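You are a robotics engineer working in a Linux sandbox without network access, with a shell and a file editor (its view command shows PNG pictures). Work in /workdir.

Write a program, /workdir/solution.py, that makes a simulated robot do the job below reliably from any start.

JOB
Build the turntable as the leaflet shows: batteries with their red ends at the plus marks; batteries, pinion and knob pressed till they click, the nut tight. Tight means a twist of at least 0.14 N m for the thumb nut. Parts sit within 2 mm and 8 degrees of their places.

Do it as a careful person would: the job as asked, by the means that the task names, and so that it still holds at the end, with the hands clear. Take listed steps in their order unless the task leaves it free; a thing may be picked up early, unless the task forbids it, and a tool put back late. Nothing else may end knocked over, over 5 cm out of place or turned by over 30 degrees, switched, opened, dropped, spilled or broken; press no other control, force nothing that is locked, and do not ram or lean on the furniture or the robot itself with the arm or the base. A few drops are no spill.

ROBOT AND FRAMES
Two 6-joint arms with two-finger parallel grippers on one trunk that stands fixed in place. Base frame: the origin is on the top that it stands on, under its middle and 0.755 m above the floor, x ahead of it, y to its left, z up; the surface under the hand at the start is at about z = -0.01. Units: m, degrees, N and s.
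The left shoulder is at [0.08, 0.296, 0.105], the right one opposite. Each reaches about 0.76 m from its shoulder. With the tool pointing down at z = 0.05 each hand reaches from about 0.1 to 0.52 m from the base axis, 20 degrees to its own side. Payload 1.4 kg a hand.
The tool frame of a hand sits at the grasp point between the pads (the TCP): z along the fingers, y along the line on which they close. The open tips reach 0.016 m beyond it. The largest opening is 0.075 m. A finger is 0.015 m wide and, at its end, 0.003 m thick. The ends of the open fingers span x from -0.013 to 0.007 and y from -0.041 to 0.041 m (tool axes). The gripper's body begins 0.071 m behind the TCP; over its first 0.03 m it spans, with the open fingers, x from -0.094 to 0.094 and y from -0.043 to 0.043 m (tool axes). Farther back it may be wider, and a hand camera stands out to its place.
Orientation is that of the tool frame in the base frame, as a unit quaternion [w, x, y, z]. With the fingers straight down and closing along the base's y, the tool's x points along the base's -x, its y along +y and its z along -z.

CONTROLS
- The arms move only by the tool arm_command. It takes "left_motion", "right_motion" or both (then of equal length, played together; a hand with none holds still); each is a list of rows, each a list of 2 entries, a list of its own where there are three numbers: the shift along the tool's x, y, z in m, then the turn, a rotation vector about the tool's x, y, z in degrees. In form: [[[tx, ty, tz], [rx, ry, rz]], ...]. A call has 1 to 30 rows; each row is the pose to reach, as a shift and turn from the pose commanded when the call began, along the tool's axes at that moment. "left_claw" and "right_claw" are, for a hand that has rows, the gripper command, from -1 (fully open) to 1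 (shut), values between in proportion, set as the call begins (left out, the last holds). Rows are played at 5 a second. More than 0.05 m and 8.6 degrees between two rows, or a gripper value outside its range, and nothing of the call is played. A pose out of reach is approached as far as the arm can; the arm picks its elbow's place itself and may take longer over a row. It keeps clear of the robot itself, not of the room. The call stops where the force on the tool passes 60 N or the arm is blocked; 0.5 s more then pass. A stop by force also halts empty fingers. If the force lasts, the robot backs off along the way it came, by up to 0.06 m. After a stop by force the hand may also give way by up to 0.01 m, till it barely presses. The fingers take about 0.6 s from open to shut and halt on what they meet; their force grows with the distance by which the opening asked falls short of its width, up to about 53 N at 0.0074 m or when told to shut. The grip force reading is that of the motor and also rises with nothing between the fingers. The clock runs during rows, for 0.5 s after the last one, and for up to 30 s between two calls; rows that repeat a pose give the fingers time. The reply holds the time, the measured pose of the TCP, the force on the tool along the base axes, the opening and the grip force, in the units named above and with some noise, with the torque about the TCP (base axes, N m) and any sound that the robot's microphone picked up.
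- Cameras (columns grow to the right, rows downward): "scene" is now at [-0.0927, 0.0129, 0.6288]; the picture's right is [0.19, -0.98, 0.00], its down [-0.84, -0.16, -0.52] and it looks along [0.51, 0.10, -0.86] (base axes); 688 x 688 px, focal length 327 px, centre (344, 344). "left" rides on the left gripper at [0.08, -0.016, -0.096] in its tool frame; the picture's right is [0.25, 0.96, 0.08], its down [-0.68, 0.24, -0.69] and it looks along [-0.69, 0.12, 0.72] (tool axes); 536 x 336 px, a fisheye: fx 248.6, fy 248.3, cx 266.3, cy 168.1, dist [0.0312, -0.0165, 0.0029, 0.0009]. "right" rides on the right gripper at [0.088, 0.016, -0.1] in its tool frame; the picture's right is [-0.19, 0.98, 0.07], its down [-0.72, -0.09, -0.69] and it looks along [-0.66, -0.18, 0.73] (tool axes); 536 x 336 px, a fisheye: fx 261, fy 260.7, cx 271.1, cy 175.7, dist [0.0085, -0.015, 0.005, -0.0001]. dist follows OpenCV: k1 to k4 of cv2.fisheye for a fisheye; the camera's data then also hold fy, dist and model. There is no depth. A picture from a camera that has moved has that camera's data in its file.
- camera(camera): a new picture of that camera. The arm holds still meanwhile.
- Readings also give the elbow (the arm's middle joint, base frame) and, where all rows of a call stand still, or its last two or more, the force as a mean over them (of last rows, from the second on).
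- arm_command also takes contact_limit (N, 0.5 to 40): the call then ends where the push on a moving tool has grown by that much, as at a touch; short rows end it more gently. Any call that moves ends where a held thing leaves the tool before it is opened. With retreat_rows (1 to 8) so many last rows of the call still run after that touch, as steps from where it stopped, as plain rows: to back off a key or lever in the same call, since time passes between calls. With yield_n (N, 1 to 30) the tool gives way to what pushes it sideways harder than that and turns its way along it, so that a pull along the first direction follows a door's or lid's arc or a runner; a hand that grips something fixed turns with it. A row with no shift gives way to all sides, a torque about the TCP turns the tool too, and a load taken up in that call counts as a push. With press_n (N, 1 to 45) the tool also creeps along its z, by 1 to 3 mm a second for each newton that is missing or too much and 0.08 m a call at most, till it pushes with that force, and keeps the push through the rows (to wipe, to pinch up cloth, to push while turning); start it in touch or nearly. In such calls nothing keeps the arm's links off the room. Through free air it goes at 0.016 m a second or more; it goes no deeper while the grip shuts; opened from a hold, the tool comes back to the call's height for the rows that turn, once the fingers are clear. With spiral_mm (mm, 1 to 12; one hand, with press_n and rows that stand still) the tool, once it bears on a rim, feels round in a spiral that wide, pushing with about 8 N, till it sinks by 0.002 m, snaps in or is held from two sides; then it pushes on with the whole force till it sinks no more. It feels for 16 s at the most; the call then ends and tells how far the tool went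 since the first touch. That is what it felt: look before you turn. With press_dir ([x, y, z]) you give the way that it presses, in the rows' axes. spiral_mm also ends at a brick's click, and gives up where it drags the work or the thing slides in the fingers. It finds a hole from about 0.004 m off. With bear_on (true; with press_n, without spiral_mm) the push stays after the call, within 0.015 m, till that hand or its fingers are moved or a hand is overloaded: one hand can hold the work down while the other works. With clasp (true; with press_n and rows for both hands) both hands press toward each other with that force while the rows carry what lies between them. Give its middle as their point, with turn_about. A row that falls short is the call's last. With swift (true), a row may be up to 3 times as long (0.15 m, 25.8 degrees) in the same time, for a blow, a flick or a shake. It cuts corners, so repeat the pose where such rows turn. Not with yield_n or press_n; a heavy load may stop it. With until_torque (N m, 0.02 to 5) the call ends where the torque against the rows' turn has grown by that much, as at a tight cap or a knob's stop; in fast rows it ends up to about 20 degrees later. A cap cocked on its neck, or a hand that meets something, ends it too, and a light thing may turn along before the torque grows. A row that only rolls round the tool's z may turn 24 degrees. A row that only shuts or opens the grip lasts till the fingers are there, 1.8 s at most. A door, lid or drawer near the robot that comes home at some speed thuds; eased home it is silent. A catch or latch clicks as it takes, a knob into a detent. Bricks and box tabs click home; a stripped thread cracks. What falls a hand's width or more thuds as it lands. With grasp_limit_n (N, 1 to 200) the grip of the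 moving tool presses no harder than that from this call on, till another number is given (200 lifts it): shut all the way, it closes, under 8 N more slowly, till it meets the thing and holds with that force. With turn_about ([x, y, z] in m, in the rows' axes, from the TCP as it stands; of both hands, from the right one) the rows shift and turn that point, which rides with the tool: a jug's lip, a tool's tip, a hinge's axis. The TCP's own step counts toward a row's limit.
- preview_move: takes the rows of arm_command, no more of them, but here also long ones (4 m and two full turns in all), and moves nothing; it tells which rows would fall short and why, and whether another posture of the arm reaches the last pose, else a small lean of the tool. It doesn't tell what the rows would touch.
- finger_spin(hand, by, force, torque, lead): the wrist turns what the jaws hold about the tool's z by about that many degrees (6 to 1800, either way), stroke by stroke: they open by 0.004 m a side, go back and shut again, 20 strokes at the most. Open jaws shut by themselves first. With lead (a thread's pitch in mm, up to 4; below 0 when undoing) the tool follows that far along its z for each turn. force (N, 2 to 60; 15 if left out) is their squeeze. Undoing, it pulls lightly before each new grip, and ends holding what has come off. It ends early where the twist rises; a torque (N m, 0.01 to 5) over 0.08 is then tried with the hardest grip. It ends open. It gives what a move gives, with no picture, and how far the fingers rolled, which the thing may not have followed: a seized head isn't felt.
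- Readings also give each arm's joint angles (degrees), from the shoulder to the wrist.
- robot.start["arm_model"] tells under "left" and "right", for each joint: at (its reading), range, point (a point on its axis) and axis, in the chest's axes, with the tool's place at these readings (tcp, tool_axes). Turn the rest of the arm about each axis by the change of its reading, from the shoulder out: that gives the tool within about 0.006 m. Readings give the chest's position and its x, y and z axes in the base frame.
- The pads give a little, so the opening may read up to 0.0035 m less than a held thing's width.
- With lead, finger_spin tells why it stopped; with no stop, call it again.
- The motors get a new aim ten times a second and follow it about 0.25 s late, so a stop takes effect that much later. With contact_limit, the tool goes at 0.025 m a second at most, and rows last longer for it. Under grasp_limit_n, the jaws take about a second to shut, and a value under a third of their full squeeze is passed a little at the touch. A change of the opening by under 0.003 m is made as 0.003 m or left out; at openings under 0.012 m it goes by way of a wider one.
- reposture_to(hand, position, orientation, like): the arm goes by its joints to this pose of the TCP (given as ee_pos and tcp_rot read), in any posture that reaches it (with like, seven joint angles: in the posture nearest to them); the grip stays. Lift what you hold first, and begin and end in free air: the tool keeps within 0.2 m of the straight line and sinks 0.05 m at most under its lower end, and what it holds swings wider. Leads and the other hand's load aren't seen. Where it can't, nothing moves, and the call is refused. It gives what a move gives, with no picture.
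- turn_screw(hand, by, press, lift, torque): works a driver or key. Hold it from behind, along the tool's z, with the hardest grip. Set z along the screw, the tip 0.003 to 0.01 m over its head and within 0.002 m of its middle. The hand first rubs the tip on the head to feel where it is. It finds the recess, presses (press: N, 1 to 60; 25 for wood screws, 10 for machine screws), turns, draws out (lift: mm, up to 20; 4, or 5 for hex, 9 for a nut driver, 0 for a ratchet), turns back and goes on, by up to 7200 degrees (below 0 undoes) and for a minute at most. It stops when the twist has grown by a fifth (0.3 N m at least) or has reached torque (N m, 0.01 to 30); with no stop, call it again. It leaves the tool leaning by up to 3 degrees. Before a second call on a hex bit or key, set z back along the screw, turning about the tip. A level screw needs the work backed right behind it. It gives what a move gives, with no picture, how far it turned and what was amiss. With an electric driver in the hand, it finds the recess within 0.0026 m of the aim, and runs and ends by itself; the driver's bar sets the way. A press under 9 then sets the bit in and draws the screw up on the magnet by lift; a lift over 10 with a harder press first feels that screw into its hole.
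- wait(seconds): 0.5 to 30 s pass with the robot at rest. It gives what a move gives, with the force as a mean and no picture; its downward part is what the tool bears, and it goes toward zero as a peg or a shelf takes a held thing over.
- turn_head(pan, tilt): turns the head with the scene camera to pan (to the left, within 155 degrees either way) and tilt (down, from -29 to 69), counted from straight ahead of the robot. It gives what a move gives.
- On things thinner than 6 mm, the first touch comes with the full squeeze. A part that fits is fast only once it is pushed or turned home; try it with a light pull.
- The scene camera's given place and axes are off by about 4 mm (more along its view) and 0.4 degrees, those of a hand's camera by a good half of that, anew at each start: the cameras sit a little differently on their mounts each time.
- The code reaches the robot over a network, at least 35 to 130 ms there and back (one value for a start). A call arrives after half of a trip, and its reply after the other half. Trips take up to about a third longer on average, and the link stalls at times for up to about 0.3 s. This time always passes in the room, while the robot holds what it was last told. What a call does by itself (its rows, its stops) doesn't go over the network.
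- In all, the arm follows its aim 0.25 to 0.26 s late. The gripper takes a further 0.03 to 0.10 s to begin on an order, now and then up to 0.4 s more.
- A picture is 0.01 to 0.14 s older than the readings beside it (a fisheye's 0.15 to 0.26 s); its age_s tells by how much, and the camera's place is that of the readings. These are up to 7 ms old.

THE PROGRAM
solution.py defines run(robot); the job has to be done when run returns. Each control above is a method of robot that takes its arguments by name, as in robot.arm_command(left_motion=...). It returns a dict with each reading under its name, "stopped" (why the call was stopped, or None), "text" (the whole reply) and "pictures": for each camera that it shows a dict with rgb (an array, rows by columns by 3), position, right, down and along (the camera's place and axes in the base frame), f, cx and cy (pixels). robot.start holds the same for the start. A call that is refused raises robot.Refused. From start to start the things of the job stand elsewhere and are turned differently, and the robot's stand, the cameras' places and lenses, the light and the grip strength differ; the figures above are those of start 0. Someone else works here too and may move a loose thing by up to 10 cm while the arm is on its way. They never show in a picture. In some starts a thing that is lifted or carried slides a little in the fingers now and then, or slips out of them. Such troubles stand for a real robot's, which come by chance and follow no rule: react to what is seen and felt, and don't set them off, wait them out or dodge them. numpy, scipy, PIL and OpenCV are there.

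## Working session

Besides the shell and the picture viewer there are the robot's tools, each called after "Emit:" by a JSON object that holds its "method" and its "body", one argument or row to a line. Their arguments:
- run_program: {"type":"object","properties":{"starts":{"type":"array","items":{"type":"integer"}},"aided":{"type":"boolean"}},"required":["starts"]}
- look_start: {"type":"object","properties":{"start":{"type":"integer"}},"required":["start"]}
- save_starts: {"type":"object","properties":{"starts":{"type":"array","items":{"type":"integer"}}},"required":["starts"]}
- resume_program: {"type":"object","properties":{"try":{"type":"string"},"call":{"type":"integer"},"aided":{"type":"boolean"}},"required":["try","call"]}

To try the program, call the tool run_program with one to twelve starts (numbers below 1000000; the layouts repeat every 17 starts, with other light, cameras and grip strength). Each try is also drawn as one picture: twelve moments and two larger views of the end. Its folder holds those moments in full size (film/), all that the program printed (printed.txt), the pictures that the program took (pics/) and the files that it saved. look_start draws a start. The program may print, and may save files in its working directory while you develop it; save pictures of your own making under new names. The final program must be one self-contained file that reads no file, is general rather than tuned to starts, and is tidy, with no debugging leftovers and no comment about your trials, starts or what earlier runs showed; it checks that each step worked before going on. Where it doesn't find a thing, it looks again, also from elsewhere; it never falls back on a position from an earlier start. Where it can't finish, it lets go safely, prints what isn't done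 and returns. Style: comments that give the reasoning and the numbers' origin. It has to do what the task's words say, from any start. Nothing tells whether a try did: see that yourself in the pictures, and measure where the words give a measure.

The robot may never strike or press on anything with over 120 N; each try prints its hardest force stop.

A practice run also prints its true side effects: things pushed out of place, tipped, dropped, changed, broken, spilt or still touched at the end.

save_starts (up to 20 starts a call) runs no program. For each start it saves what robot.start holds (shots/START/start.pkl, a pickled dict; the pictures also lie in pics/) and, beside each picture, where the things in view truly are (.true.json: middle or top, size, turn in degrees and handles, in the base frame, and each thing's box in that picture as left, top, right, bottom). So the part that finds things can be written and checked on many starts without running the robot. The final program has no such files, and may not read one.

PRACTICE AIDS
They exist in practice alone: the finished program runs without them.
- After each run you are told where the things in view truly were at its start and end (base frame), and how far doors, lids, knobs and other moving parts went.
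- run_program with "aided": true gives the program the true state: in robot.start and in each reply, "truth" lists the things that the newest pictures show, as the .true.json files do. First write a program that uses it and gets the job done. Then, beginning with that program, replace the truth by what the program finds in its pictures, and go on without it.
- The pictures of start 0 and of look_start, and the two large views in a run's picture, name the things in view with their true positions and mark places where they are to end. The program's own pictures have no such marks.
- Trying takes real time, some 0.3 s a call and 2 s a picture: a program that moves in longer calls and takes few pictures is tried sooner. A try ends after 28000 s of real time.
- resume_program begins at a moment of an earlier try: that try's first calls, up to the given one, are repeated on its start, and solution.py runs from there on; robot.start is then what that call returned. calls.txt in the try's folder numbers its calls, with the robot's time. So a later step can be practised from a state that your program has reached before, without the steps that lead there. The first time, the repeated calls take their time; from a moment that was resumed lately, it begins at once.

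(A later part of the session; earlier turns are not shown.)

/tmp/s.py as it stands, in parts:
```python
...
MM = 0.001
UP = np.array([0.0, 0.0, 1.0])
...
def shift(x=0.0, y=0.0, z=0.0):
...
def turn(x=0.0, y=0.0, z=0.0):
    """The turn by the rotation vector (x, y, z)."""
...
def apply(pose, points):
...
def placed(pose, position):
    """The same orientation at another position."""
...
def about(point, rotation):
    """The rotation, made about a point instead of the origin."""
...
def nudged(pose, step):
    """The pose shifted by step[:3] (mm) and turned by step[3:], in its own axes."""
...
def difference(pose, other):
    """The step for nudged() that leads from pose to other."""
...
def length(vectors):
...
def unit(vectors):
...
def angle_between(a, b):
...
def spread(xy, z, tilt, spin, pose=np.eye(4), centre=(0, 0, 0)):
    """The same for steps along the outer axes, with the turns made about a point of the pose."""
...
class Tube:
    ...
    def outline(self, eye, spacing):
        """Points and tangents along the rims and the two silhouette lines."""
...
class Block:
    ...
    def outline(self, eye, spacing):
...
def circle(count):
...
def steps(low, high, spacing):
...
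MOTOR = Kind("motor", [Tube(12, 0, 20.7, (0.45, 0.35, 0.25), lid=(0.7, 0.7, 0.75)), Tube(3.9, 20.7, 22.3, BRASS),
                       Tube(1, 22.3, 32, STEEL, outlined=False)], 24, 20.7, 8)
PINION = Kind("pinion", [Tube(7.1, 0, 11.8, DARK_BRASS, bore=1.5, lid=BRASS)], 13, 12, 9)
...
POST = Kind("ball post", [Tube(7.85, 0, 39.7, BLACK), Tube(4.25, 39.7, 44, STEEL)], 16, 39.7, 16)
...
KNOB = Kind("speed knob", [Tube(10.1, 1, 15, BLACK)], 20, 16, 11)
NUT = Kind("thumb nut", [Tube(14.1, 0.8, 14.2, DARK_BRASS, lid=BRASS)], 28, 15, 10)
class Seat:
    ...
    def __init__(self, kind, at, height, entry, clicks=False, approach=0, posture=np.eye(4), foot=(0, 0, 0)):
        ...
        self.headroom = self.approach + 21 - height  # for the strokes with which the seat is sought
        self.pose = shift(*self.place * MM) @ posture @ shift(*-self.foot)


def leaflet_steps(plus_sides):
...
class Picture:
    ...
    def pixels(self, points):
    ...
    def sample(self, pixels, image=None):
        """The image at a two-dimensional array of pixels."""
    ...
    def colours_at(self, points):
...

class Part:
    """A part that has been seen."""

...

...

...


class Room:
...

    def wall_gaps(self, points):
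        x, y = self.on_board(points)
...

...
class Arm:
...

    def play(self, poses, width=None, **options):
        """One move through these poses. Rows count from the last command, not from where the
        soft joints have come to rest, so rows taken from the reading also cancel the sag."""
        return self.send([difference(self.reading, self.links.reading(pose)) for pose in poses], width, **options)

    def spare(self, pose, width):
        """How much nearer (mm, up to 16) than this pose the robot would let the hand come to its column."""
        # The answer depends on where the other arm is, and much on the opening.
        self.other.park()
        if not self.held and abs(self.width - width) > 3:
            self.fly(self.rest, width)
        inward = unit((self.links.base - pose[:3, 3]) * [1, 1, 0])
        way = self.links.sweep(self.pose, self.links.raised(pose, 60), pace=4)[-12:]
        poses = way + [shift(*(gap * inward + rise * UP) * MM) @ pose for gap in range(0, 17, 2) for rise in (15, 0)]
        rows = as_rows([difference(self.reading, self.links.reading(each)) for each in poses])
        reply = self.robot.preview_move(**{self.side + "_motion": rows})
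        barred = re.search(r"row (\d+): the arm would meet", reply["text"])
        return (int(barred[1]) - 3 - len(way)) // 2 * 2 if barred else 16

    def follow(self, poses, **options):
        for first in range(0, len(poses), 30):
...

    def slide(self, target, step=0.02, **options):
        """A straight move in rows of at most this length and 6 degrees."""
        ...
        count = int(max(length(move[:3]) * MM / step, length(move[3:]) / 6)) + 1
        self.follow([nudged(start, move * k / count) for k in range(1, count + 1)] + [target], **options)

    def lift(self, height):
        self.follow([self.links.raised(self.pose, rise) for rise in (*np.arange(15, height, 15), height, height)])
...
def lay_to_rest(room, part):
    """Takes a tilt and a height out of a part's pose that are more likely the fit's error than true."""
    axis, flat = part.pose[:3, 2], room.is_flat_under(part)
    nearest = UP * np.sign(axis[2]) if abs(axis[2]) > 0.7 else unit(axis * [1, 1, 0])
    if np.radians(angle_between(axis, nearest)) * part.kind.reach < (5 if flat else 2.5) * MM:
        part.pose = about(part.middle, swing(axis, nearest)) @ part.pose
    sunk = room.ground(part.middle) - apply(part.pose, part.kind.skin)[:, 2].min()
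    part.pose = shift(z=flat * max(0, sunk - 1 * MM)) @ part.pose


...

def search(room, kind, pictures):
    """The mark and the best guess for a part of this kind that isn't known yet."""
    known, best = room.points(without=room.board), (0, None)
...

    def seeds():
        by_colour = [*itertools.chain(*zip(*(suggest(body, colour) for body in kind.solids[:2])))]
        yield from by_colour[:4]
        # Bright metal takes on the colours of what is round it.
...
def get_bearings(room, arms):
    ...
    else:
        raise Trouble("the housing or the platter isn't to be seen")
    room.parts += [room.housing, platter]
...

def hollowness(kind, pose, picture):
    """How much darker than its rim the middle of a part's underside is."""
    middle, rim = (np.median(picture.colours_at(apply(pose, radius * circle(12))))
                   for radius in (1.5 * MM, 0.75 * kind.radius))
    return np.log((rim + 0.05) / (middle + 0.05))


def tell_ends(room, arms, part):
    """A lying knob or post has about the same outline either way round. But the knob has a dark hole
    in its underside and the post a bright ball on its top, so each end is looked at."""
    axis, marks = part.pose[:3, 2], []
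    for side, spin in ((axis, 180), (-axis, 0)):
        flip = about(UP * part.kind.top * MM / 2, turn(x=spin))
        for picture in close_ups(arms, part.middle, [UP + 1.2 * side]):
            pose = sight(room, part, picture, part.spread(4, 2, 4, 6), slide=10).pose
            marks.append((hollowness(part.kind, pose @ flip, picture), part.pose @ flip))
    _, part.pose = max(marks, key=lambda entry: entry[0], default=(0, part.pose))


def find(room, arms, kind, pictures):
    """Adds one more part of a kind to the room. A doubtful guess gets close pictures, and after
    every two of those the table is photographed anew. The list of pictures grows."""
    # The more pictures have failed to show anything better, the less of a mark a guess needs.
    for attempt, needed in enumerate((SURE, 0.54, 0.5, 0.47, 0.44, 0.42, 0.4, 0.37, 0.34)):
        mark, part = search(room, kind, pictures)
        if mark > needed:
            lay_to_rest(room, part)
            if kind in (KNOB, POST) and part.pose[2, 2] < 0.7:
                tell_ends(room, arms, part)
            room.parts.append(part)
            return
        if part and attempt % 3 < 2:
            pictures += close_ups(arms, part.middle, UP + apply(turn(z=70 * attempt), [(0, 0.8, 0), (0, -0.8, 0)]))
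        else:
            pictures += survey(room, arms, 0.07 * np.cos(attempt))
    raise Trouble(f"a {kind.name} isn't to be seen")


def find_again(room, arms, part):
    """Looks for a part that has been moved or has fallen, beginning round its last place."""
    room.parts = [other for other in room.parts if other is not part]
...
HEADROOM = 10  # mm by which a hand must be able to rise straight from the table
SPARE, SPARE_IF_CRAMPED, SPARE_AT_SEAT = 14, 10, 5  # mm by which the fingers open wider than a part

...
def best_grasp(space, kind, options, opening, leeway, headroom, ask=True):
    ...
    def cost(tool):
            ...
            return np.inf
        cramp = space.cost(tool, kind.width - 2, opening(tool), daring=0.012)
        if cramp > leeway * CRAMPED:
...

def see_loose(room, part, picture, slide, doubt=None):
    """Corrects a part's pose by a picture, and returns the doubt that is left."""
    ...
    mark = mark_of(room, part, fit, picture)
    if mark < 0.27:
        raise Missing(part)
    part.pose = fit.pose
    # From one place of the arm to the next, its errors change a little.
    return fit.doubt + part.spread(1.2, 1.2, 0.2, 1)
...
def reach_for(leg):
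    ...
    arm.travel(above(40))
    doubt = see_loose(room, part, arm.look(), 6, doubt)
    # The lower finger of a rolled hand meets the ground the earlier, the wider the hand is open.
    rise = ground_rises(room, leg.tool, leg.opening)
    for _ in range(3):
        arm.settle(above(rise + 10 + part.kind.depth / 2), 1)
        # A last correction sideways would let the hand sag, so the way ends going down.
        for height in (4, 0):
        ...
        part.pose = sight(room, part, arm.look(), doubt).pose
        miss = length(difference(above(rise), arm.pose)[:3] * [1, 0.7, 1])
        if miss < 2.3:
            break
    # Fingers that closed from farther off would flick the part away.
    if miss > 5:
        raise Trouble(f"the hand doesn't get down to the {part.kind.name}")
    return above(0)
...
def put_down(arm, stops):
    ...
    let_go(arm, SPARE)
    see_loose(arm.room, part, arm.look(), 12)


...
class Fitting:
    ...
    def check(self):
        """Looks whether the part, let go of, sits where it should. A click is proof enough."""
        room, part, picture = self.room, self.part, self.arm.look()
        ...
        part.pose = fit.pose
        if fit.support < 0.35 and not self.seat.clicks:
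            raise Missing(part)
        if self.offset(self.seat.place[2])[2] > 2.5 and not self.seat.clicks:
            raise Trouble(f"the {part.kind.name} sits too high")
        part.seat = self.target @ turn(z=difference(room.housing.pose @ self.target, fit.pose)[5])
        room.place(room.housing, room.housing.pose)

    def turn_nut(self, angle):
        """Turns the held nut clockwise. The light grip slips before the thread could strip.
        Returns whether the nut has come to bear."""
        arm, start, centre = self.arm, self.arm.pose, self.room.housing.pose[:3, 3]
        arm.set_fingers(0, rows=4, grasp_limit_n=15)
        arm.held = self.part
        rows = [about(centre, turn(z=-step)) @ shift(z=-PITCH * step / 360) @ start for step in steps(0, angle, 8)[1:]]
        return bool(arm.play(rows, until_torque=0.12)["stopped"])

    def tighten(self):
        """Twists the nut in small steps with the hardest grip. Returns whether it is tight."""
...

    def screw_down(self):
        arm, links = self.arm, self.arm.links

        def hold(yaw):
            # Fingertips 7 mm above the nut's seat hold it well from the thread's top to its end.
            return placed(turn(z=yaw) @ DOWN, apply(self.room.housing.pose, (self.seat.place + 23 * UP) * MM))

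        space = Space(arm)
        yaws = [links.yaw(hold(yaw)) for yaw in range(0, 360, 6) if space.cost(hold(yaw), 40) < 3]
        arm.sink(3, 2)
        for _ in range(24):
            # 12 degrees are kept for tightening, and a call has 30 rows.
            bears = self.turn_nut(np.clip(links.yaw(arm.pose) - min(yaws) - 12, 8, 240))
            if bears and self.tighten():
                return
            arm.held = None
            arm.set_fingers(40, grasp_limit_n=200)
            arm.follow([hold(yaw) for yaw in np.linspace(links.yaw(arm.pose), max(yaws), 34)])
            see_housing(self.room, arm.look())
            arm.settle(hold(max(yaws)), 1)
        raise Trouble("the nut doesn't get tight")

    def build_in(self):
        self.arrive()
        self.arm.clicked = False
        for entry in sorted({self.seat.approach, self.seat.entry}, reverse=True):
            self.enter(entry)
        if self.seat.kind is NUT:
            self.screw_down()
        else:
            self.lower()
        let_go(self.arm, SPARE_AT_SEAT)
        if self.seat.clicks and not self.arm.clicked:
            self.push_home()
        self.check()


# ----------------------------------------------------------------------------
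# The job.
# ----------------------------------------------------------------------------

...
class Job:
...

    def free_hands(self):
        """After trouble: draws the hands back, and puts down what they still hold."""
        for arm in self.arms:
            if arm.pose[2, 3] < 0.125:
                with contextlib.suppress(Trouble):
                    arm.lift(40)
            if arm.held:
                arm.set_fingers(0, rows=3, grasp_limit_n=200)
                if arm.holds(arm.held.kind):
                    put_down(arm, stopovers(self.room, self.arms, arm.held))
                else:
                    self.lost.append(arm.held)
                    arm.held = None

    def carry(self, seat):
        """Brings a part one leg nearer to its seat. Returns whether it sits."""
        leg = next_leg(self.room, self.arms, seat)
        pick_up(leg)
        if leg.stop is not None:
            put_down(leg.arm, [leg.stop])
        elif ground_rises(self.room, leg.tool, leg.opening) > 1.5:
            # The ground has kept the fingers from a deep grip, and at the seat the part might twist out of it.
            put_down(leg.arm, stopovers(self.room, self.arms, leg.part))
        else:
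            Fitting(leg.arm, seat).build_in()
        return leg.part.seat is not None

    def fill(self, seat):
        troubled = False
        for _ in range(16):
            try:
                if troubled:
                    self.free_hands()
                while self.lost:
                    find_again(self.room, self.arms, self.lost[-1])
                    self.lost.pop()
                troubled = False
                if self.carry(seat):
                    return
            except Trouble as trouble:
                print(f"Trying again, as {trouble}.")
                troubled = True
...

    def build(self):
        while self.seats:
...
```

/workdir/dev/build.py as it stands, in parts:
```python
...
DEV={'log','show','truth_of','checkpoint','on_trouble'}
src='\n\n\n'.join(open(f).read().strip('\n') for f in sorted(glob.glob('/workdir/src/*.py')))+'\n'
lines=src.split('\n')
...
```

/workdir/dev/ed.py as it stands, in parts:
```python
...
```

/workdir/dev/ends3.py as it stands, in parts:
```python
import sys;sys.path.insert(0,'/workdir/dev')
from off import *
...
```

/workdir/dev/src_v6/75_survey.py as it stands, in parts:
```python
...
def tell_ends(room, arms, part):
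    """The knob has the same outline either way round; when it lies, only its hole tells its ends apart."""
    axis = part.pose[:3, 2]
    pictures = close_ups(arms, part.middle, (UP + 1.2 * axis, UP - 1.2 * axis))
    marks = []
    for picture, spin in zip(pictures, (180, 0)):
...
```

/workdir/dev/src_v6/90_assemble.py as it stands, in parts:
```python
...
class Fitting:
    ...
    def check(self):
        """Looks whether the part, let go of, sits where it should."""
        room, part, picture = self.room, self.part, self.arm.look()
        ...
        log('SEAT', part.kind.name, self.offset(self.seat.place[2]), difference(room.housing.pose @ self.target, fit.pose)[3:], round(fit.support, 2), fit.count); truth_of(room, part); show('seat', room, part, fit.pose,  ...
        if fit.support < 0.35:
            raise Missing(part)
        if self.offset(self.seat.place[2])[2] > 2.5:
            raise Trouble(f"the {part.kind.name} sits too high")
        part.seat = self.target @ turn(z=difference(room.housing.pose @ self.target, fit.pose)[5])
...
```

```bash
cd /workdir && dev/lg 050_start62 349 364 150 | grep -v "^housing\|^load"; echo; dev/lg 050_start81 791 796 170; echo;  dev/lg 050_start72 184 190 170; echo; dev/lg 047_start58 1308 1318 150 | grep -v "^housing\|^load"; grep -B3 -A3 "^loose yellow" runs/042_start41/log.txt | cut -c1-150 | head -8
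```

```text
 #349 t575.1 l 18 [0. -0. -0.] -> [332.5 207.4 37. ] F [0.9, -0.5, 3.0] w 22.7 54.3 
 #350 t576.1 l 2 [0.4 -0.7 2.5] -> [332.6 207.4 36.8] F [0.9, -1.5, 6.3] w 22.7 55.4 
 #351 t577.0 l 2 [0.5 -0.7 2.4] -> [332.5 207.3 36.7] F [2.8, -0.5, 8.0] w 22.7 54.7 
slid? 0.81 69 [-1.69 -0.21 0.11 0.03 3.4 -0. ]
LOWER [1.64 -0.64 3.8 ] 4.7 [2.8 -0.5 8. ]
 #353 t581.5 l 18 [0. -0. -0.] -> [332.6 207.5 36.6] F [-1.6, 0.9, 4.7] w 22.7 55.6 
 #354 t582.7 l 2 [1.1 -0.6 2.4] -> [332.6 207.5 36.6] F [1.2, -1.0, 8.9] w 22.7 55.1 
 #355 t583.6 l 2 [1.1 -0.6 2.4] -> [332.4 207.5 36.6] F [0.8, -1.2, 10.9] w 22.7 54.5 
LOWER [1.16 -0.27 3.64] 4.9 [0.8 -1.2 10.9]
 #357 t588.1 l 18 [0. -0. -0.] -> [332.1 207.3 36.7] F [-0.7, 0.2, 9.0] w 22.7 55.3 
 #358 t589.0 l 2 [0.7 -0.4 2.4] -> [332. 207.2 36.7] F [0.6, -1.0, 11.6] w 22.7 55.1 
 #359 t590.0 l 2 [0.7 -0.3 2.4] -> [332. 207.3 36.5] F [0.9, -1.7, 15.4] w 22.7 55.0 
LOWER [1.11 -0.51 3.61] 4.8 [0.9 -1.7 15.4]
 #361 t594.5 l 18 [0. -0. -0.] -> [331.9 207.3 36.7] F [1.7, -0.5, 11.8] w 22.7 54.8 
 #362 t595.5 l 2 [0.8 -0.5 2.4] -> [331.9 207.2 36.5] F [-0.4, 0.0, 13.9] w 22.7 55.8 
 #363 t596.5 l 2 [0.9 -0.5 2.4] -> [331.9 207.3 36.4] F [0.7, -1.4, 17.5] w 22.7 55.0 
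LOWER [1.34 -0.27 3.72] 4.6 [0.7 -1.4 17.5]

at grasp [1.29 2.28 -3.59 -0.06 -0.39 0.46] 4.0
 #792 t1120.2 r 2 [-2. -3.6 5.6] {'claw': 0.12} -> [152.1 -317.5 26.6] F [1.8, -1.5, 11.3] w 32.8 0.0 
 #793 t1121.2 r 2 [-2.2 -3.8 4.1] {'claw': 0.23} -> [152.7 -317.7 24.7] F [3.2, -1.8, 12.9] w 28.4 0.1 
 #794 t1122.2 r 2 [-1.5 -3. 3.6] {'claw': 0.33} -> [153.2 -318.4 23.3] F [4.5, -2.2, 15.1] w 24.8 0.0 
 #795 t1123.2 r 2 [-1.2 -2.1 3.7] {'claw': 0.44} -> [147.2 -312.2 18.9] F [3.8, -2.1, 12.1] w 20.5 0.1 
 #796 t1125.0 r 5 [0. 0. 0.] {'claw': 1.0} -> [146.7 -312. 18.7] F [2.0, -0.7, 10.8] w 18.5 52.2 

 #184 t351.3 r 2 [-1.2 1. 2.8] {'claw': 0.28} -> [245.1 -366.1 18.4] F [-1.5, -0.5, 6.3] w 27.3 0.0 
 #185 t352.3 r 2 [-1.4 0. 2.9] {'claw': 0.39} -> [245.5 -365.4 18.3] F [-1.4, 1.0, 7.5] w 23.1 0.0 
 #186 t353.3 r 2 [-1.3 -0.8 3. ] {'claw': 0.49} -> [246.1 -364.4 17.7] F [0.4, 0.1, 12.7] w 19.2 0.0 
 #187 t354.2 r 2 [-1.2 -2. 2.7] {'claw': 0.6} -> [246.5 -362.9 17.5] F [-1.0, 3.4, 13.3] w 14.7 14.7 
 #188 t355.8 r 5 [0. 0. 0.] {'claw': 1.0} -> [246.6 -362.7 17.5] F [-1.5, 2.2, 13.9] w 14.4 49.3 
 #189 t357.4 r 5 [-2.9 -3.4 -49.9] -> [248.4 -366.8 50.9] F [0.3, 0.1, -0.7] w 14.4 48.1 
slid? 0.36 56 [2.22 -0.03 0.3 -0. -2.14 0. ]
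load battery [-46.66 0.04 17.53] [0.99 0. -0.12] [0.17 0.04 -0.45 -0.01 0.02 -0. ] 0.27 55

 #1308 t1182.3 l 10 [0.9 -1. 13.7] -> [217.9 221. 45.4] F [0.0, -0.1, 4.4] w 13.4 54.0 
slid? 0.74 85 [-1.1 -0.05 -0.36 -0.05 1.2 0. ]
PECK hover [3.06 2.57 8.89]
 #1310 t1185.2 l 10 [-2.2 -3.6 10.7] -> [216.7 220.4 42.6] F [-1.0, 1.2, 12.4] w 13.4 54.0 
 #1311 t1186.2 l 2 [-0. -0.1 2.5] -> [216.9 220.7 40.9] F [-1.0, 0.9, 13.7] w 13.4 54.1 
 #1312 t1187.1 l 2 [-0. -0.1 2.5] -> [217. 220.4 38.9] F [-0.5, 1.3, 14.6] w 13.4 54.1 heard: snap
 #1313 t1188.1 l 2 [-0. -0.1 2.5] -> [217.4 220.7 38.7] F [-1.9, 0.3, 16.7] w 13.4 54.2 
slid? 0.67 86 [-0.78 0. -0.31 0.07 0.74 -0.02]
PECK [0. 0.] [2.7 2.55 2.73] 3.6 [-1.9 0.3 16.7]
 #1315 t1189.4 l 2 [0.1 0.2 -3.6] -> [217.2 220.5 38.7] F [-0.2, -0.3, 12.7] w 13.4 53.9 
 #1316 t1190.4 l 2 [-0.9 -1.6 2.4] -> [217. 220.3 38.7] F [-0.4, 0.4, 14.5] w 13.4 54.2 
 #1317 t1191.3 l 2 [-0.8 -1.5 2.4] -> [216.9 220.3 38.6] F [-0.3, 0.0, 16.8] w 13.4 54.4 
slid? 0.72 86 [-0.86 -0.07 -0.37 0.01 0.73 -0.01]
LOWER [2.91 2.64 14.87] 4.7 [-0.3 0. 16.8]
way 1 19
  #829 t1025.5 l 19 [202.1 272.    7.5] {'claw': 0.2} -> [210.2 563.5  87.4] F [-1.0, -2.0, 0.4] w 30.2 0.0  
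  #830 camera left
loose yellow gear [1.27 1.95 0.46] [ 0.07  0.09 -0.02] 0.88 103 mark 0.28
way 1 3
  #831 t1026.8 l 3 [-3.7 54.8 17.1]  -> [189.  611.6  65.7] F [-1.0, -1.1, 0.4] w 30.2 0.1  
  #832 camera left
loose yellow gear [-0.38 -0.62  0.5 ] [-0.01  0.21  0.  ] 0.82 115 mark 0.25
```

```bash
cd /workdir && cp -r src dev/src_v9 && cat > /tmp/e1.py <<'P'
import sys;sys.path.insert(0,'/workdir/dev')
from ed import *
import glob
between('60_arm','    def play(','    def spare(','''    def play(self, poses, width=None, **options):
        """Moves through these poses, and returns why it stopped short, if so. Rows count from the last command,
        not from where the soft joints have come to rest, so rows taken from the reading also cancel the sag."""
        ahead, stopped = [self.links.reading(pose) for pose in poses], None
        while ahead and not stopped:
            # A call takes 30 rows, at most 50 mm and 8.6 degrees apart.
            rows = [self.reading]
            while ahead and len(rows) <= 30:
                move = difference(rows[-1], ahead[0])
                count = np.ceil(max(length(move[:3]) / 48, length(move[3:]) / 8.4))
                rows.append(nudged(rows[-1], move / count) if count > 1 else ahead.pop(0))
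            stopped = self.send([difference(rows[0], row) for row in rows[1:]], width, **options)["stopped"]
            # Friction and light touches account for up to 20 N.
            if length(self.force) > 30:
                raise Trouble("the hand has met something")
        return stopped

''')
between('60_arm','    def follow(','    def slide(','')
between('60_arm','    def slide(','    def lift(','''    def slide(self, target, width=None):
        """A slow, straight move."""
        start = self.pose
        move = difference(start, target)
        count = int(max(length(move[:3]) / 20, length(move[3:]) / 6)) + 1
        self.play([nudged(start, move * k / count) for k in range(1, count + 1)] + [target], width)

''')
for f in glob.glob('/workdir/src/*.py'):
    s=open(f).read();open(f,'w').write(s.replace('.follow(','.play('))

sub('50_room','''class Part:''','''class Defeat(Exception):
    """The job can't be finished."""


class Part:''')
sub('50_room','''    def wall_gaps(''','''    def sunk(self, part):
        """How deep a part's pose puts it into the ground. The board's edge is known to within 6 mm."""
        skin = apply(part.pose, part.kind.skin)
        return (self.ground(skin[:, None] + 6 * MM * circle(4)).min(1) - skin[:, 2]).max()

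    def wall_gaps(''')
sub('65_search','''    sunk = room.ground(part.middle) - apply(part.pose, part.kind.skin)[:, 2].min()
    part.pose = shift(z=flat * max(0, sunk - 1 * MM)) @ part.pose
''','''    part.pose = shift(z=max(0, room.sunk(part) - 1 * MM)) @ part.pose
''')
sub('65_search','''    axis, flat = part.pose[:3, 2], room.is_flat_under(part)
    nearest = UP * np.sign(axis[2]) if abs(axis[2]) > 0.7 else unit(axis * [1, 1, 0])
    if np.radians(angle_between(axis, nearest)) * part.kind.reach < (5 if flat else 2.5) * MM:''','''    axis = part.pose[:3, 2]
    nearest = UP * np.sign(axis[2]) if abs(axis[2]) > 0.7 else unit(axis * [1, 1, 0])
    if np.radians(angle_between(axis, nearest)) * part.kind.reach < (5 if room.is_flat_under(part) else 2.5) * MM:''')
sub('65_search','''def search(room, kind, pictures):
    """The mark and the best guess for a part of this kind that isn't known yet."""''','''def search(room, kind, pictures, hunches):
    """The mark and the best guess for a part of this kind that isn't known yet. Hunches are places to try first."""''')
sub('65_search','''    def seeds():
''','''    def seeds():
        yield from ((kind.solids[0], place) for place in hunches)
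''')
between('75_survey','def hollowness(','def find_again(','''def hollowness(kind, pose, picture):
    """How much darker than its rim the middle of a part's underside is."""
    middle, rim = (np.median(picture.colours_at(apply(pose, radius * circle(12))))
                   for radius in (1.5 * MM, 0.75 * kind.radius))
    return np.log((rim + 0.05) / (middle + 0.05))


def glint(kind, pose, picture):
    """How much a small spot near a part's top outshines what is round it."""
    spots = cv2.morphologyEx(np.log(picture.smooth + 0.1), cv2.MORPH_TOPHAT, np.ones((5, 5))).max(-1)
    near = np.mgrid[-3:4, -3:4, -3:8].reshape(3, 1, -1).T + kind.top * UP
    return picture.sample(picture.pixels(apply(pose, near * MM)), spots).max()


def tell_ends(room, arms, part):
    """A lying knob or post has about the same outline either way round. But the knob has a dark hole in its
    underside and the post a glinting ball on its top. A good view of either gives about 0.5, others 0.1."""
    kind, evidence = part.kind, 0
    cue, flip = hollowness if kind is KNOB else glint, about(UP * kind.top * MM / 2, turn(x=180))
    for yaw in (0, 180, 35, 215, -35, 145):
        for picture in close_ups(arms, part.middle, [UP + 1.5 * apply(turn(z=yaw), part.pose[:3, 2])]):
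            fit = sight(room, part, picture, part.spread(4, 1, 2, 6), slide=10)
            if fit.support > 0.55:
                part.pose = fit.pose
            evidence += cue(kind, fit.pose, picture) - cue(kind, fit.pose @ flip, picture)
            log('ends', round(evidence, 2), round(fit.support, 2))
        if abs(evidence) > 0.6:
            break
    if evidence < 0:
        part.pose = part.pose @ flip


def find(room, arms, kind, pictures):
    """Adds one more part of a kind to the room. A doubtful guess gets close pictures, and after
    every two of those the table is photographed anew. The list of pictures grows."""
    hunches = []
    # The more pictures have failed to show anything better, the less of a mark a guess needs.
    for attempt, needed in enumerate((SURE, 0.54, 0.5, 0.47, 0.44, 0.42, 0.4, 0.37, 0.34)):
        mark, part = search(room, kind, pictures, hunches)
        log('FIND', kind.name, attempt, round(mark, 2), part and part.middle * 1e3, part and part.pose[:3, 2])
        if mark > needed:
            if kind in (KNOB, POST) and part.pose[2, 2] < 0.7:
                tell_ends(room, arms, part)
            lay_to_rest(room, part)
            room.parts.append(part)
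            return
        if part and attempt % 3 < 2:
            hunches.insert(0, part.middle)
            pictures += close_ups(arms, part.middle, UP + apply(turn(z=70 * attempt), [(0, 0.8, 0), (0, -0.8, 0)]))
        else:
            pictures += survey(room, arms, 0.07 * np.cos(attempt))
    raise Defeat(f"a {kind.name} isn't to be seen")


''')
sub('75_survey','raise Trouble("the housing or the platter','raise Defeat("the housing or the platter')

sub('85_handle','''def see_loose(room, part, picture, slide, doubt=None):''','''def see_loose(room, part, picture, slide, doubt=None, least_mark=0.27):''')
sub('85_handle','''    if mark < 0.27:
        raise Missing(part)
    part.pose = fit.pose
''','''    if mark < least_mark:
        raise Missing(part)
    part.pose = fit.pose
    # A picture tells least about the distance, and the ground sets a bound to that.
    backward = picture.eye - part.middle
    part.pose = shift(*backward / backward[2] * max(0, room.sunk(part) - 3 * MM)) @ part.pose
''')
sub('85_handle','''    doubt = see_loose(room, part, arm.look(), 6, doubt)
''','''    doubt = see_loose(room, part, arm.look(), 6, doubt)
    planned, seen = (Space(arm, part).cost(tool, leg.opening, daring=DARING) for tool in (leg.tool, above(0)))
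    log('cramp', round(planned, 1), round(seen, 1), round(length(difference(leg.tool, above(0))), 1))
    if seen > planned + CRAMPED / 2 and length(difference(leg.tool, above(0))) > 6:
        raise Trouble(f"the {part.kind.name} leaves the hand less room than it seemed")
''')
sub('85_handle','''        miss = length(difference(above(rise), arm.pose)[:3] * [1, 0.7, 1])
        if miss < 2.3:
            break
    # Fingers that closed from farther off would flick the part away.
    if miss > 5:
''','''        miss = difference(above(rise), arm.pose)[:3] * [1, 0.7, 1]
        if length(miss) < 2.3:
            break
    # Fingers that closed from farther off would flick the part away. Along the line of sight, the picture may err.
    if length(miss - 0.5 * np.outer(*[unit(arm.mount[:3, 3])] * 2) @ miss) > 5:
''')
sub('85_handle','''    see_loose(arm.room, part, arm.look(), 12)
''','''    # A part that has toppled still covers some of its outline.
    see_loose(arm.room, part, arm.look(), 12, least_mark=0.45 if part.kind.rolls else 0.27)
''')
sub('80_plan','daring=0.012','daring=DARING')
sub('80_plan','''SPARE, SPARE_IF''','''DARING = 12 * MM  # by which a grasp may cut the model's gap to the trunk, as the robot is asked about it
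SPARE, SPARE_IF''')

sub('25_models','''        self.pose = shift(*self.place * MM) @ posture @ shift(*-self.foot)
''','''        self.pose = shift(*self.place * MM) @ posture @ shift(*-self.foot)
        self.filled = False
''')
sub('90_assemble','''        part.seat = self.target @ turn(z=difference(room.housing.pose @ self.target, fit.pose)[5])
        room.place(room.housing, room.housing.pose)
''','''        self.note_seated(difference(room.housing.pose @ self.target, fit.pose)[5])

    def note_seated(self, spin=0.0):
        self.part.seat, self.seat.filled = self.target @ turn(z=spin), True
        self.room.place(self.room.housing, self.room.housing.pose)
''')
sub('90_assemble','''Looks whether the part, let go of, sits where it should. A click is proof enough."""''','''Looks whether the part, let go of, sits where it should."""''')
sub('90_assemble','''fit.support < 0.35 and not self.seat.clicks:''','''fit.support < 0.35:''')
sub('90_assemble','''[2] > 2.5 and not self.seat.clicks:''','''[2] > 2.5:''')
between('90_assemble','    def turn_nut(','    def tighten(','''    def turn_nut(self, angle):
        """Turns the nut clockwise. The light grip slips before the thread could strip.
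        Returns whether the nut has come to bear."""
        arm, start, centre = self.arm, self.arm.pose, self.room.housing.pose[:3, 3]
        rows = [about(centre, turn(z=-step)) @ shift(z=-PITCH * step / 360) @ start for step in steps(0, angle, 8)[1:]]
        return bool(arm.play(rows, until_torque=0.12))

''')
between('90_assemble','    def screw_down(',None,'''    def screw_down(self):
        arm, links = self.arm, self.arm.links

        def hold(yaw):
            # Fingertips 7 mm above the nut's seat hold it well from the thread's top to its end.
            return placed(turn(z=yaw) @ DOWN, apply(self.room.housing.pose, (self.seat.place + 23 * UP) * MM))

        space = Space(arm)
        yaws = [links.yaw(hold(yaw)) for yaw in range(0, 360, 6) if space.cost(hold(yaw), 40) < 3]
        arm.sink(3, 2)
        # Lifting the nut now would lift the housing, so a stroke that fails is just followed by the next.
        for _ in range(30):
            with contextlib.suppress(Trouble):
                arm.set_fingers(0, rows=4, grasp_limit_n=15)
                if arm.width < NUT.width / 2:
                    break
                arm.held = self.part
                # 12 degrees are kept for tightening.
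                bears = self.turn_nut(np.clip(links.yaw(arm.pose) - min(yaws) - 12, 8, 232))
                log('NUT', min(yaws), max(yaws), bears, arm.moment)
                if bears and self.tighten():
                    return self.note_seated()
            with contextlib.suppress(Trouble):
                arm.held = None
                arm.set_fingers(40, grasp_limit_n=200)
                arm.play([hold(yaw) for yaw in steps(links.yaw(arm.pose), max(yaws), 8)])
                see_housing(self.room, arm.look()); truth_of(self.room, self.part)
                arm.settle(hold(max(yaws)), 1)
        else:
            raise Defeat("the nut doesn't get tight")
        arm.held = None
        arm.set_fingers(40, grasp_limit_n=200)
        raise Missing(self.part)

    def build_in(self):
        arm, seat = self.arm, self.seat
        self.arrive()
        arm.clicked = False
        try:
            for entry in sorted({seat.approach, seat.entry}, reverse=True):
                self.enter(entry)
            if seat.kind is NUT:
                self.screw_down()
            else:
                self.lower()
            let_go(arm, SPARE_AT_SEAT)
            if seat.clicks and not arm.clicked:
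                self.push_home()
        finally:
            # A click is proof enough, whatever has gone wrong since.
            if seat.clicks and arm.clicked:
                self.note_seated()
        if not seat.filled:
            self.check()
''')
between('95_run','    def free_hands(','    def build(','''    def free_hands(self):
        """After trouble: draws the hands back, and puts down what they still hold."""
        for arm in self.arms:
            if arm.held and arm.held.seat is not None:
                let_go(arm, SPARE_AT_SEAT)
            if arm.pose[2, 3] < 0.125:
                with contextlib.suppress(Trouble):
                    arm.lift(40)
            if arm.held:
                arm.set_fingers(0, rows=3)
                if arm.holds(arm.held.kind):
                    put_down(arm, stopovers(self.room, self.arms, arm.held))
                else:
                    self.lost.append(arm.held)
                    arm.held = None

    def carry(self, seat):
        """Brings a part one leg nearer to its seat."""
        leg = next_leg(self.room, self.arms, seat)
        pick_up(leg)
        if leg.stop is not None:
            put_down(leg.arm, [leg.stop])
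        elif ground_rises(self.room, leg.tool, leg.opening) > 1.5:
            # The ground has kept the fingers from a deep grip, and at the seat the part might twist out of it.
            put_down(leg.arm, stopovers(self.room, self.arms, leg.part))
        else:
            Fitting(leg.arm, seat).build_in()

    def fill(self, seat):
        troubled = False
        for _ in range(16):
            try:
                if troubled:
                    self.free_hands()
                while self.lost:
                    find_again(self.room, self.arms, self.lost[-1])
                    self.lost.pop()
                troubled = False
                if seat.filled:
                    return
                checkpoint(seat.kind.name, self)
                self.carry(seat)
            except Trouble as trouble:
                print(f"Trying again, as {trouble}.")
                log('TROUBLE', trouble); on_trouble()
                troubled = True
                if isinstance(trouble, Missing):
                    self.lost.append(trouble.part)
        raise Defeat(f"the {seat.kind.name} doesn't get into its place")

''')
sub('95_run','''    except Trouble as trouble:
        print(f"Stopped''','''    except (Trouble, Defeat) as trouble:
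        print(f"Stopped''')
P
python /tmp/e1.py; grep -n "def steps" -A4 src/*; grep -n "slide(" src/* | grep -v "def \|best_slide" | cut -c1-170; cat dev/sm.py; python dev/build.py /tmp/s.py
```

```text
src/20_solids.py:118:def steps(low, high, spacing):
src/20_solids.py-119-    return np.linspace(low, high, int(np.ceil((high - low) / spacing)) + 1)
src/20_solids.py-120-
src/20_solids.py-121-
src/20_solids.py-122-def fractions(span, spacing):
--
src/80_plan.py:159:    def steps_from(node):
src/80_plan.py-160-        for other in range(1, len(places)) if node in holds else holds:
src/80_plan.py-161-            (arm, grip), place = (node, other) if node in holds else (other, node)
src/80_plan.py-162-            if place != 1 and length(places[place][:3, 3] - arms[arm].links.base) < (0.5 if place else 0.68):
src/80_plan.py-163-                yield 2 + 0.3 * arm + least(place, grip), other
src/60_arm.py:125:                self.slide(target)
src/85_handle.py:83:            arm.slide(above(rise + height))
src/85_handle.py:102:            arm.slide(shift(z=(ground_rises(room, leg.tool, width) - 1.5) * MM) @ tool, width=width)
src/85_handle.py:107:        arm.slide(shift(z=3 * MM) @ tool)
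src/85_handle.py:146:        arm.slide(arm.links.raised(pose @ inverse(arm.grip), height))
# compact summary of a run's log: one line a leg
import sys,re,glob
def nums(s): return [float(x) for x in re.findall(r'-?\d+\.?\d*(?:e-?\d+)?',s)]
for d in sum([sorted(glob.glob('/workdir/runs/'+a+('' if 'start' in a else '_*'))) for a in sys.argv[1:]],[]):
    print('==',d.split('/')[-1]);o=[];pecks=0;sup=[];hs=[];last=None
    def flush():
        global o,pecks,sup,hs
        if o: print(*o,*([f'load{min(sup):.2f}'] if sup else []),*([f'hous{min(hs):.2f}'] if hs else []))
        o=[];pecks=0;sup=[];hs=[]
    for l in open(d+'/log.txt'):
        l=l.rstrip()
        if l.startswith('CHECKPOINT'): flush();m=re.match(r'CHECKPOINT (.*) (\d+) t (\S+) cpu (\d+)',l);o=[m[1],'#'+m[2]];last=l
        elif l.startswith('FIND') and not re.search(r'[a-z] 0 0\.[6-9]',l): o.append(' '.join(l.split('[')[0].split()[1:])+';')
        elif l.startswith('loose'): o.append('m'+l.split()[-1][1:])
        elif l.startswith('at grasp'): o.append('g')
        elif l.startswith('ends'): o.append('ends%.1f/%.1f'%tuple(nums(l.replace('float32','').replace('float64',''))[:2]))
        elif l.startswith('release'): o.append('rel'+l.split()[1])
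        elif l.startswith('PECK ['): pecks+=1
        elif l.startswith(('LOWER','TROUBLE','NUT','SEAT')):
            if pecks: o.append(f'P{pecks}');pecks=0
            if l[0]=='L': o.append(f'low{nums(l)[2]:.1f}')
            elif l[0]=='S': n=nums(l);o.append(f'SEAT{n[2]:.1f}/{n[-2]}')
            elif l[0]=='N': o.append('n')
            else: o.append(l[:90])
        elif l.startswith('load'): sup.append(nums(l)[-2])
        elif l.startswith('housing'): hs.append(nums(l)[-2])
        elif l.startswith('down'): o.append(f'down{nums(l)[2]:.1f}')
        elif l.startswith(('TIGHT','BUILT','Traceback','NOTE')): o.append(l[:120])
        elif 'heard' in l: o.append('<'+l.split('heard:')[1].strip()[:30]+' F'+str(nums(l.split(' F ')[1])[2])+'>')
        elif 'out of reach,' in l: o.append('OOR'+l.split()[0])
        elif 'leant' in l: o.append('LEANT'+l.split()[0])
    flush();print(last)
undefined set() unused set()
unused in outline {'eye'}
2311 lines
```

```bash
cd /workdir && cat > /tmp/e2.py <<'P'
import sys;sys.path.insert(0,'/workdir/dev')
from ed import *
sub('90_assemble','for yaw in steps(links.yaw(arm.pose), max(yaws), 8)]','for yaw in (*np.arange(links.yaw(arm.pose), max(yaws), 8), max(yaws))]')
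sub('90_assemble','''        if fit.support < 0.35:
            raise Missing(part)
        if self.offset(self.seat.place[2])[2] > 2.5:
            raise''','''        seen, low = fit.support > 0.35, self.offset(self.seat.place[2])[2] < 2.5
        if self.seat.filled and not (seen and low):
            raise Defeat(f"the {part.kind.name} is fast, but doesn't seem to sit right")
        if not seen:
            raise Missing(part)
        if not low:
            raise''')
sub('90_assemble','''        if not seat.filled:
            self.check()''','''        if not seat.clicks:
            self.check()''')
P
python /tmp/e2.py; cat > /tmp/t.py <<'P'
import sys;sys.path.insert(0,'/workdir/dev')
from off import *
E=pickle.load(open('/tmp/ends.pkl','rb'))
for d,room,p,P,m in E:
    k=p.kind;cue=hollowness if k is KNOB else glint;flip=about(UP*k.top*MM/2,turn(x=180));o=[]
    for v in P:
        f=sight(room,p,v,p.spread(4,1,2,6),10);o+=[cue(k,f.pose,v),cue(k,f.pose@flip,v)]
    print(d,k.name,np.round(o,2),round(o[0]-o[1]+o[2]-o[3],2),m)
job=pickle.load(open('/workdir/runs/050_start75/ck267.pkl','rb'));room=job.room;A={a.side:a for a in job.arms}
P=[A[s['cam']].develop(s,75) for s in shots('/workdir/runs/050_start75/shots.pk')[2:] if s['n']<=134]
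posts=room.loose(POST);room.parts=[p for p in room.parts if p.kind not in(KNOB,NUT,MOTOR,PINION) and p is not posts[3]]
m,p=search(room,POST,P,[np.array([.1484,.2365,.02])]);print(m,p.middle)
for d in sorted(glob.glob('/workdir/runs/050_*')+glob.glob('/workdir/runs/047_*')):
    f=sorted(glob.glob(d+'/ck*.pkl'),key=lambda f:int(f.split('ck')[-1][:-4]))[0];n=int(f.split('ck')[-1][:-4])
    job=pickle.load(open(f,'rb'));room=job.room;A={a.side:a for a in job.arms}
    P=[A[s['cam']].develop(s,75) for s in shots(d+'/shots.pk')[2:] if s['n']<=n];o=[]
    for k in (KNOB,NUT):
        p=room.loose(k)[0];flip=about(UP*k.top*MM/2,turn(x=180))
        o.append(np.round([hollowness(k,sight(room,p,v,p.spread(4,1,2,6),10).pose@flip,v) for v in near_views(P,p.middle)],2))
    print(d[-11:],*o)
P
python /tmp/t.py
```

```text
039_start13 speed knob [ 0.11 -0.27  0.7  -0.25] 1.32 ['-0.77', '0.78']
039_start15 speed knob [-0.    0.25 -0.04  0.24] -0.54 ['-0.01', '0.08']
042_start29 ball post [0.53 0.06 0.14 0.07] 0.55 ['-0.22', '0.02']
042_start64 ball post [0.2  0.1  0.15 0.12] 0.13 ['-0.33', '0.19']
042_start64 speed knob [ 0.1   0.37  0.67 -0.21] 0.61 ['0.31', '0.79']
042_start64 speed knob [-0.11  0.22  0.79  0.16] 0.3 ['0.21', '0.78']
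047_start46 ball post [0.77 0.08 0.17 0.17] 0.7 ['-0.98', '-0.13']
050_start63 ball post [0.71 0.17 0.39 0.34] 0.59 ['-0.21', '-0.28']
050_start63 ball post [0.55 0.11 0.06 0.12] 0.37 ['0.09', '0.04']
050_start63 ball post [0.18 0.17 0.08 0.67] -0.58 ['0.00', '-0.59']
050_start75 ball post [0.04 0.02 0.04 0.03] 0.04 ['-0.04', '0.03']
050_start80 ball post [0.11 0.26 0.1  0.74] -0.79 ['0.37', '-0.16']
050_start81 ball post [0.09 0.13 0.06 0.53] -0.52 ['0.23', '-0.24']
050_start81 speed knob [-0.3   0.68  0.04 -0.22] -0.72 ['0.66', '0.07']
0.7196417273404554 [0.15 0.24 0.02]
047_start45 [-0.01 -0.01  0.02] [-0.    0.02]
047_start46 [ 0.   -0.02 -0.02] [-0.01 -0.02  0.01]
047_start49 [0.02 0.   0.02] [-0.05 -0.    0.01]
047_start52 [ 0.01 -0.    0.05] [ 0.    0.   -0.02]
047_start55 [0.01 0.03 0.01] [0.01 0.   0.  ]
047_start56 [0.01 0.   0.1 ] [ 0. -0.  0.]
047_start57 [-0.03  0.13  0.23] [0.01 0.02 0.03]
047_start58 [ 0.03 -0.04 -0.02] [-0.    0.    0.01]
047_start77 [ 0.01  0.02 -0.02] [0.   0.   0.03]
050_start62 [-0.02 -0.   -0.01] [-0.01 -0.01  0.  ]
050_start63 [ 0.01  0.   -0.  ] [ 0.    0.01 -0.01]
050_start65 [-0.01  0.19  0.01] [-0.   -0.01  0.  ]
050_start66 [ 0.07 -0.02  0.02] [-0.11 -0.01 -0.01]
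050_start72 [ 0.03 -0.    0.01] [ 0.02  0.04 -0.01]
050_start74 [-0.02  0.09  0.1 ] [-0.02 -0.02  0.01]
050_start75 [-0.02  0.03 -0.01] [ 0.02  0.02 -0.  ]
050_start80 [0.03 0.03 0.02] [0. 0. 0.]
050_start81 [ 0.03 -0.33 -0.01] [0.   0.   0.01]
```

```bash
cd /workdir && cat > /tmp/e3.py <<'P'
import sys;sys.path.insert(0,'/workdir/dev')
from ed import *
sub('75_survey','''            evidence += cue(kind, fit.pose, picture) - cue(kind, fit.pose @ flip, picture)
''','''            evidence += np.maximum(0, [cue(kind, pose, picture) for pose in (fit.pose, fit.pose @ flip)]) ** 2 @ (1, -1)
''')
sub('75_survey','abs(evidence) > 0.6:','abs(evidence) > 0.7 ** 2:')
sub('75_survey','A good view of either gives about 0.5, others 0.1.','Good views of either give 0.5 to 0.8, others under 0.4.')
P
python /tmp/e3.py; python dev/build.py /tmp/s.py; dev/fat "troubles=6"
```

```text
undefined set() unused set()
unused in outline {'eye'}
2314 lines
```

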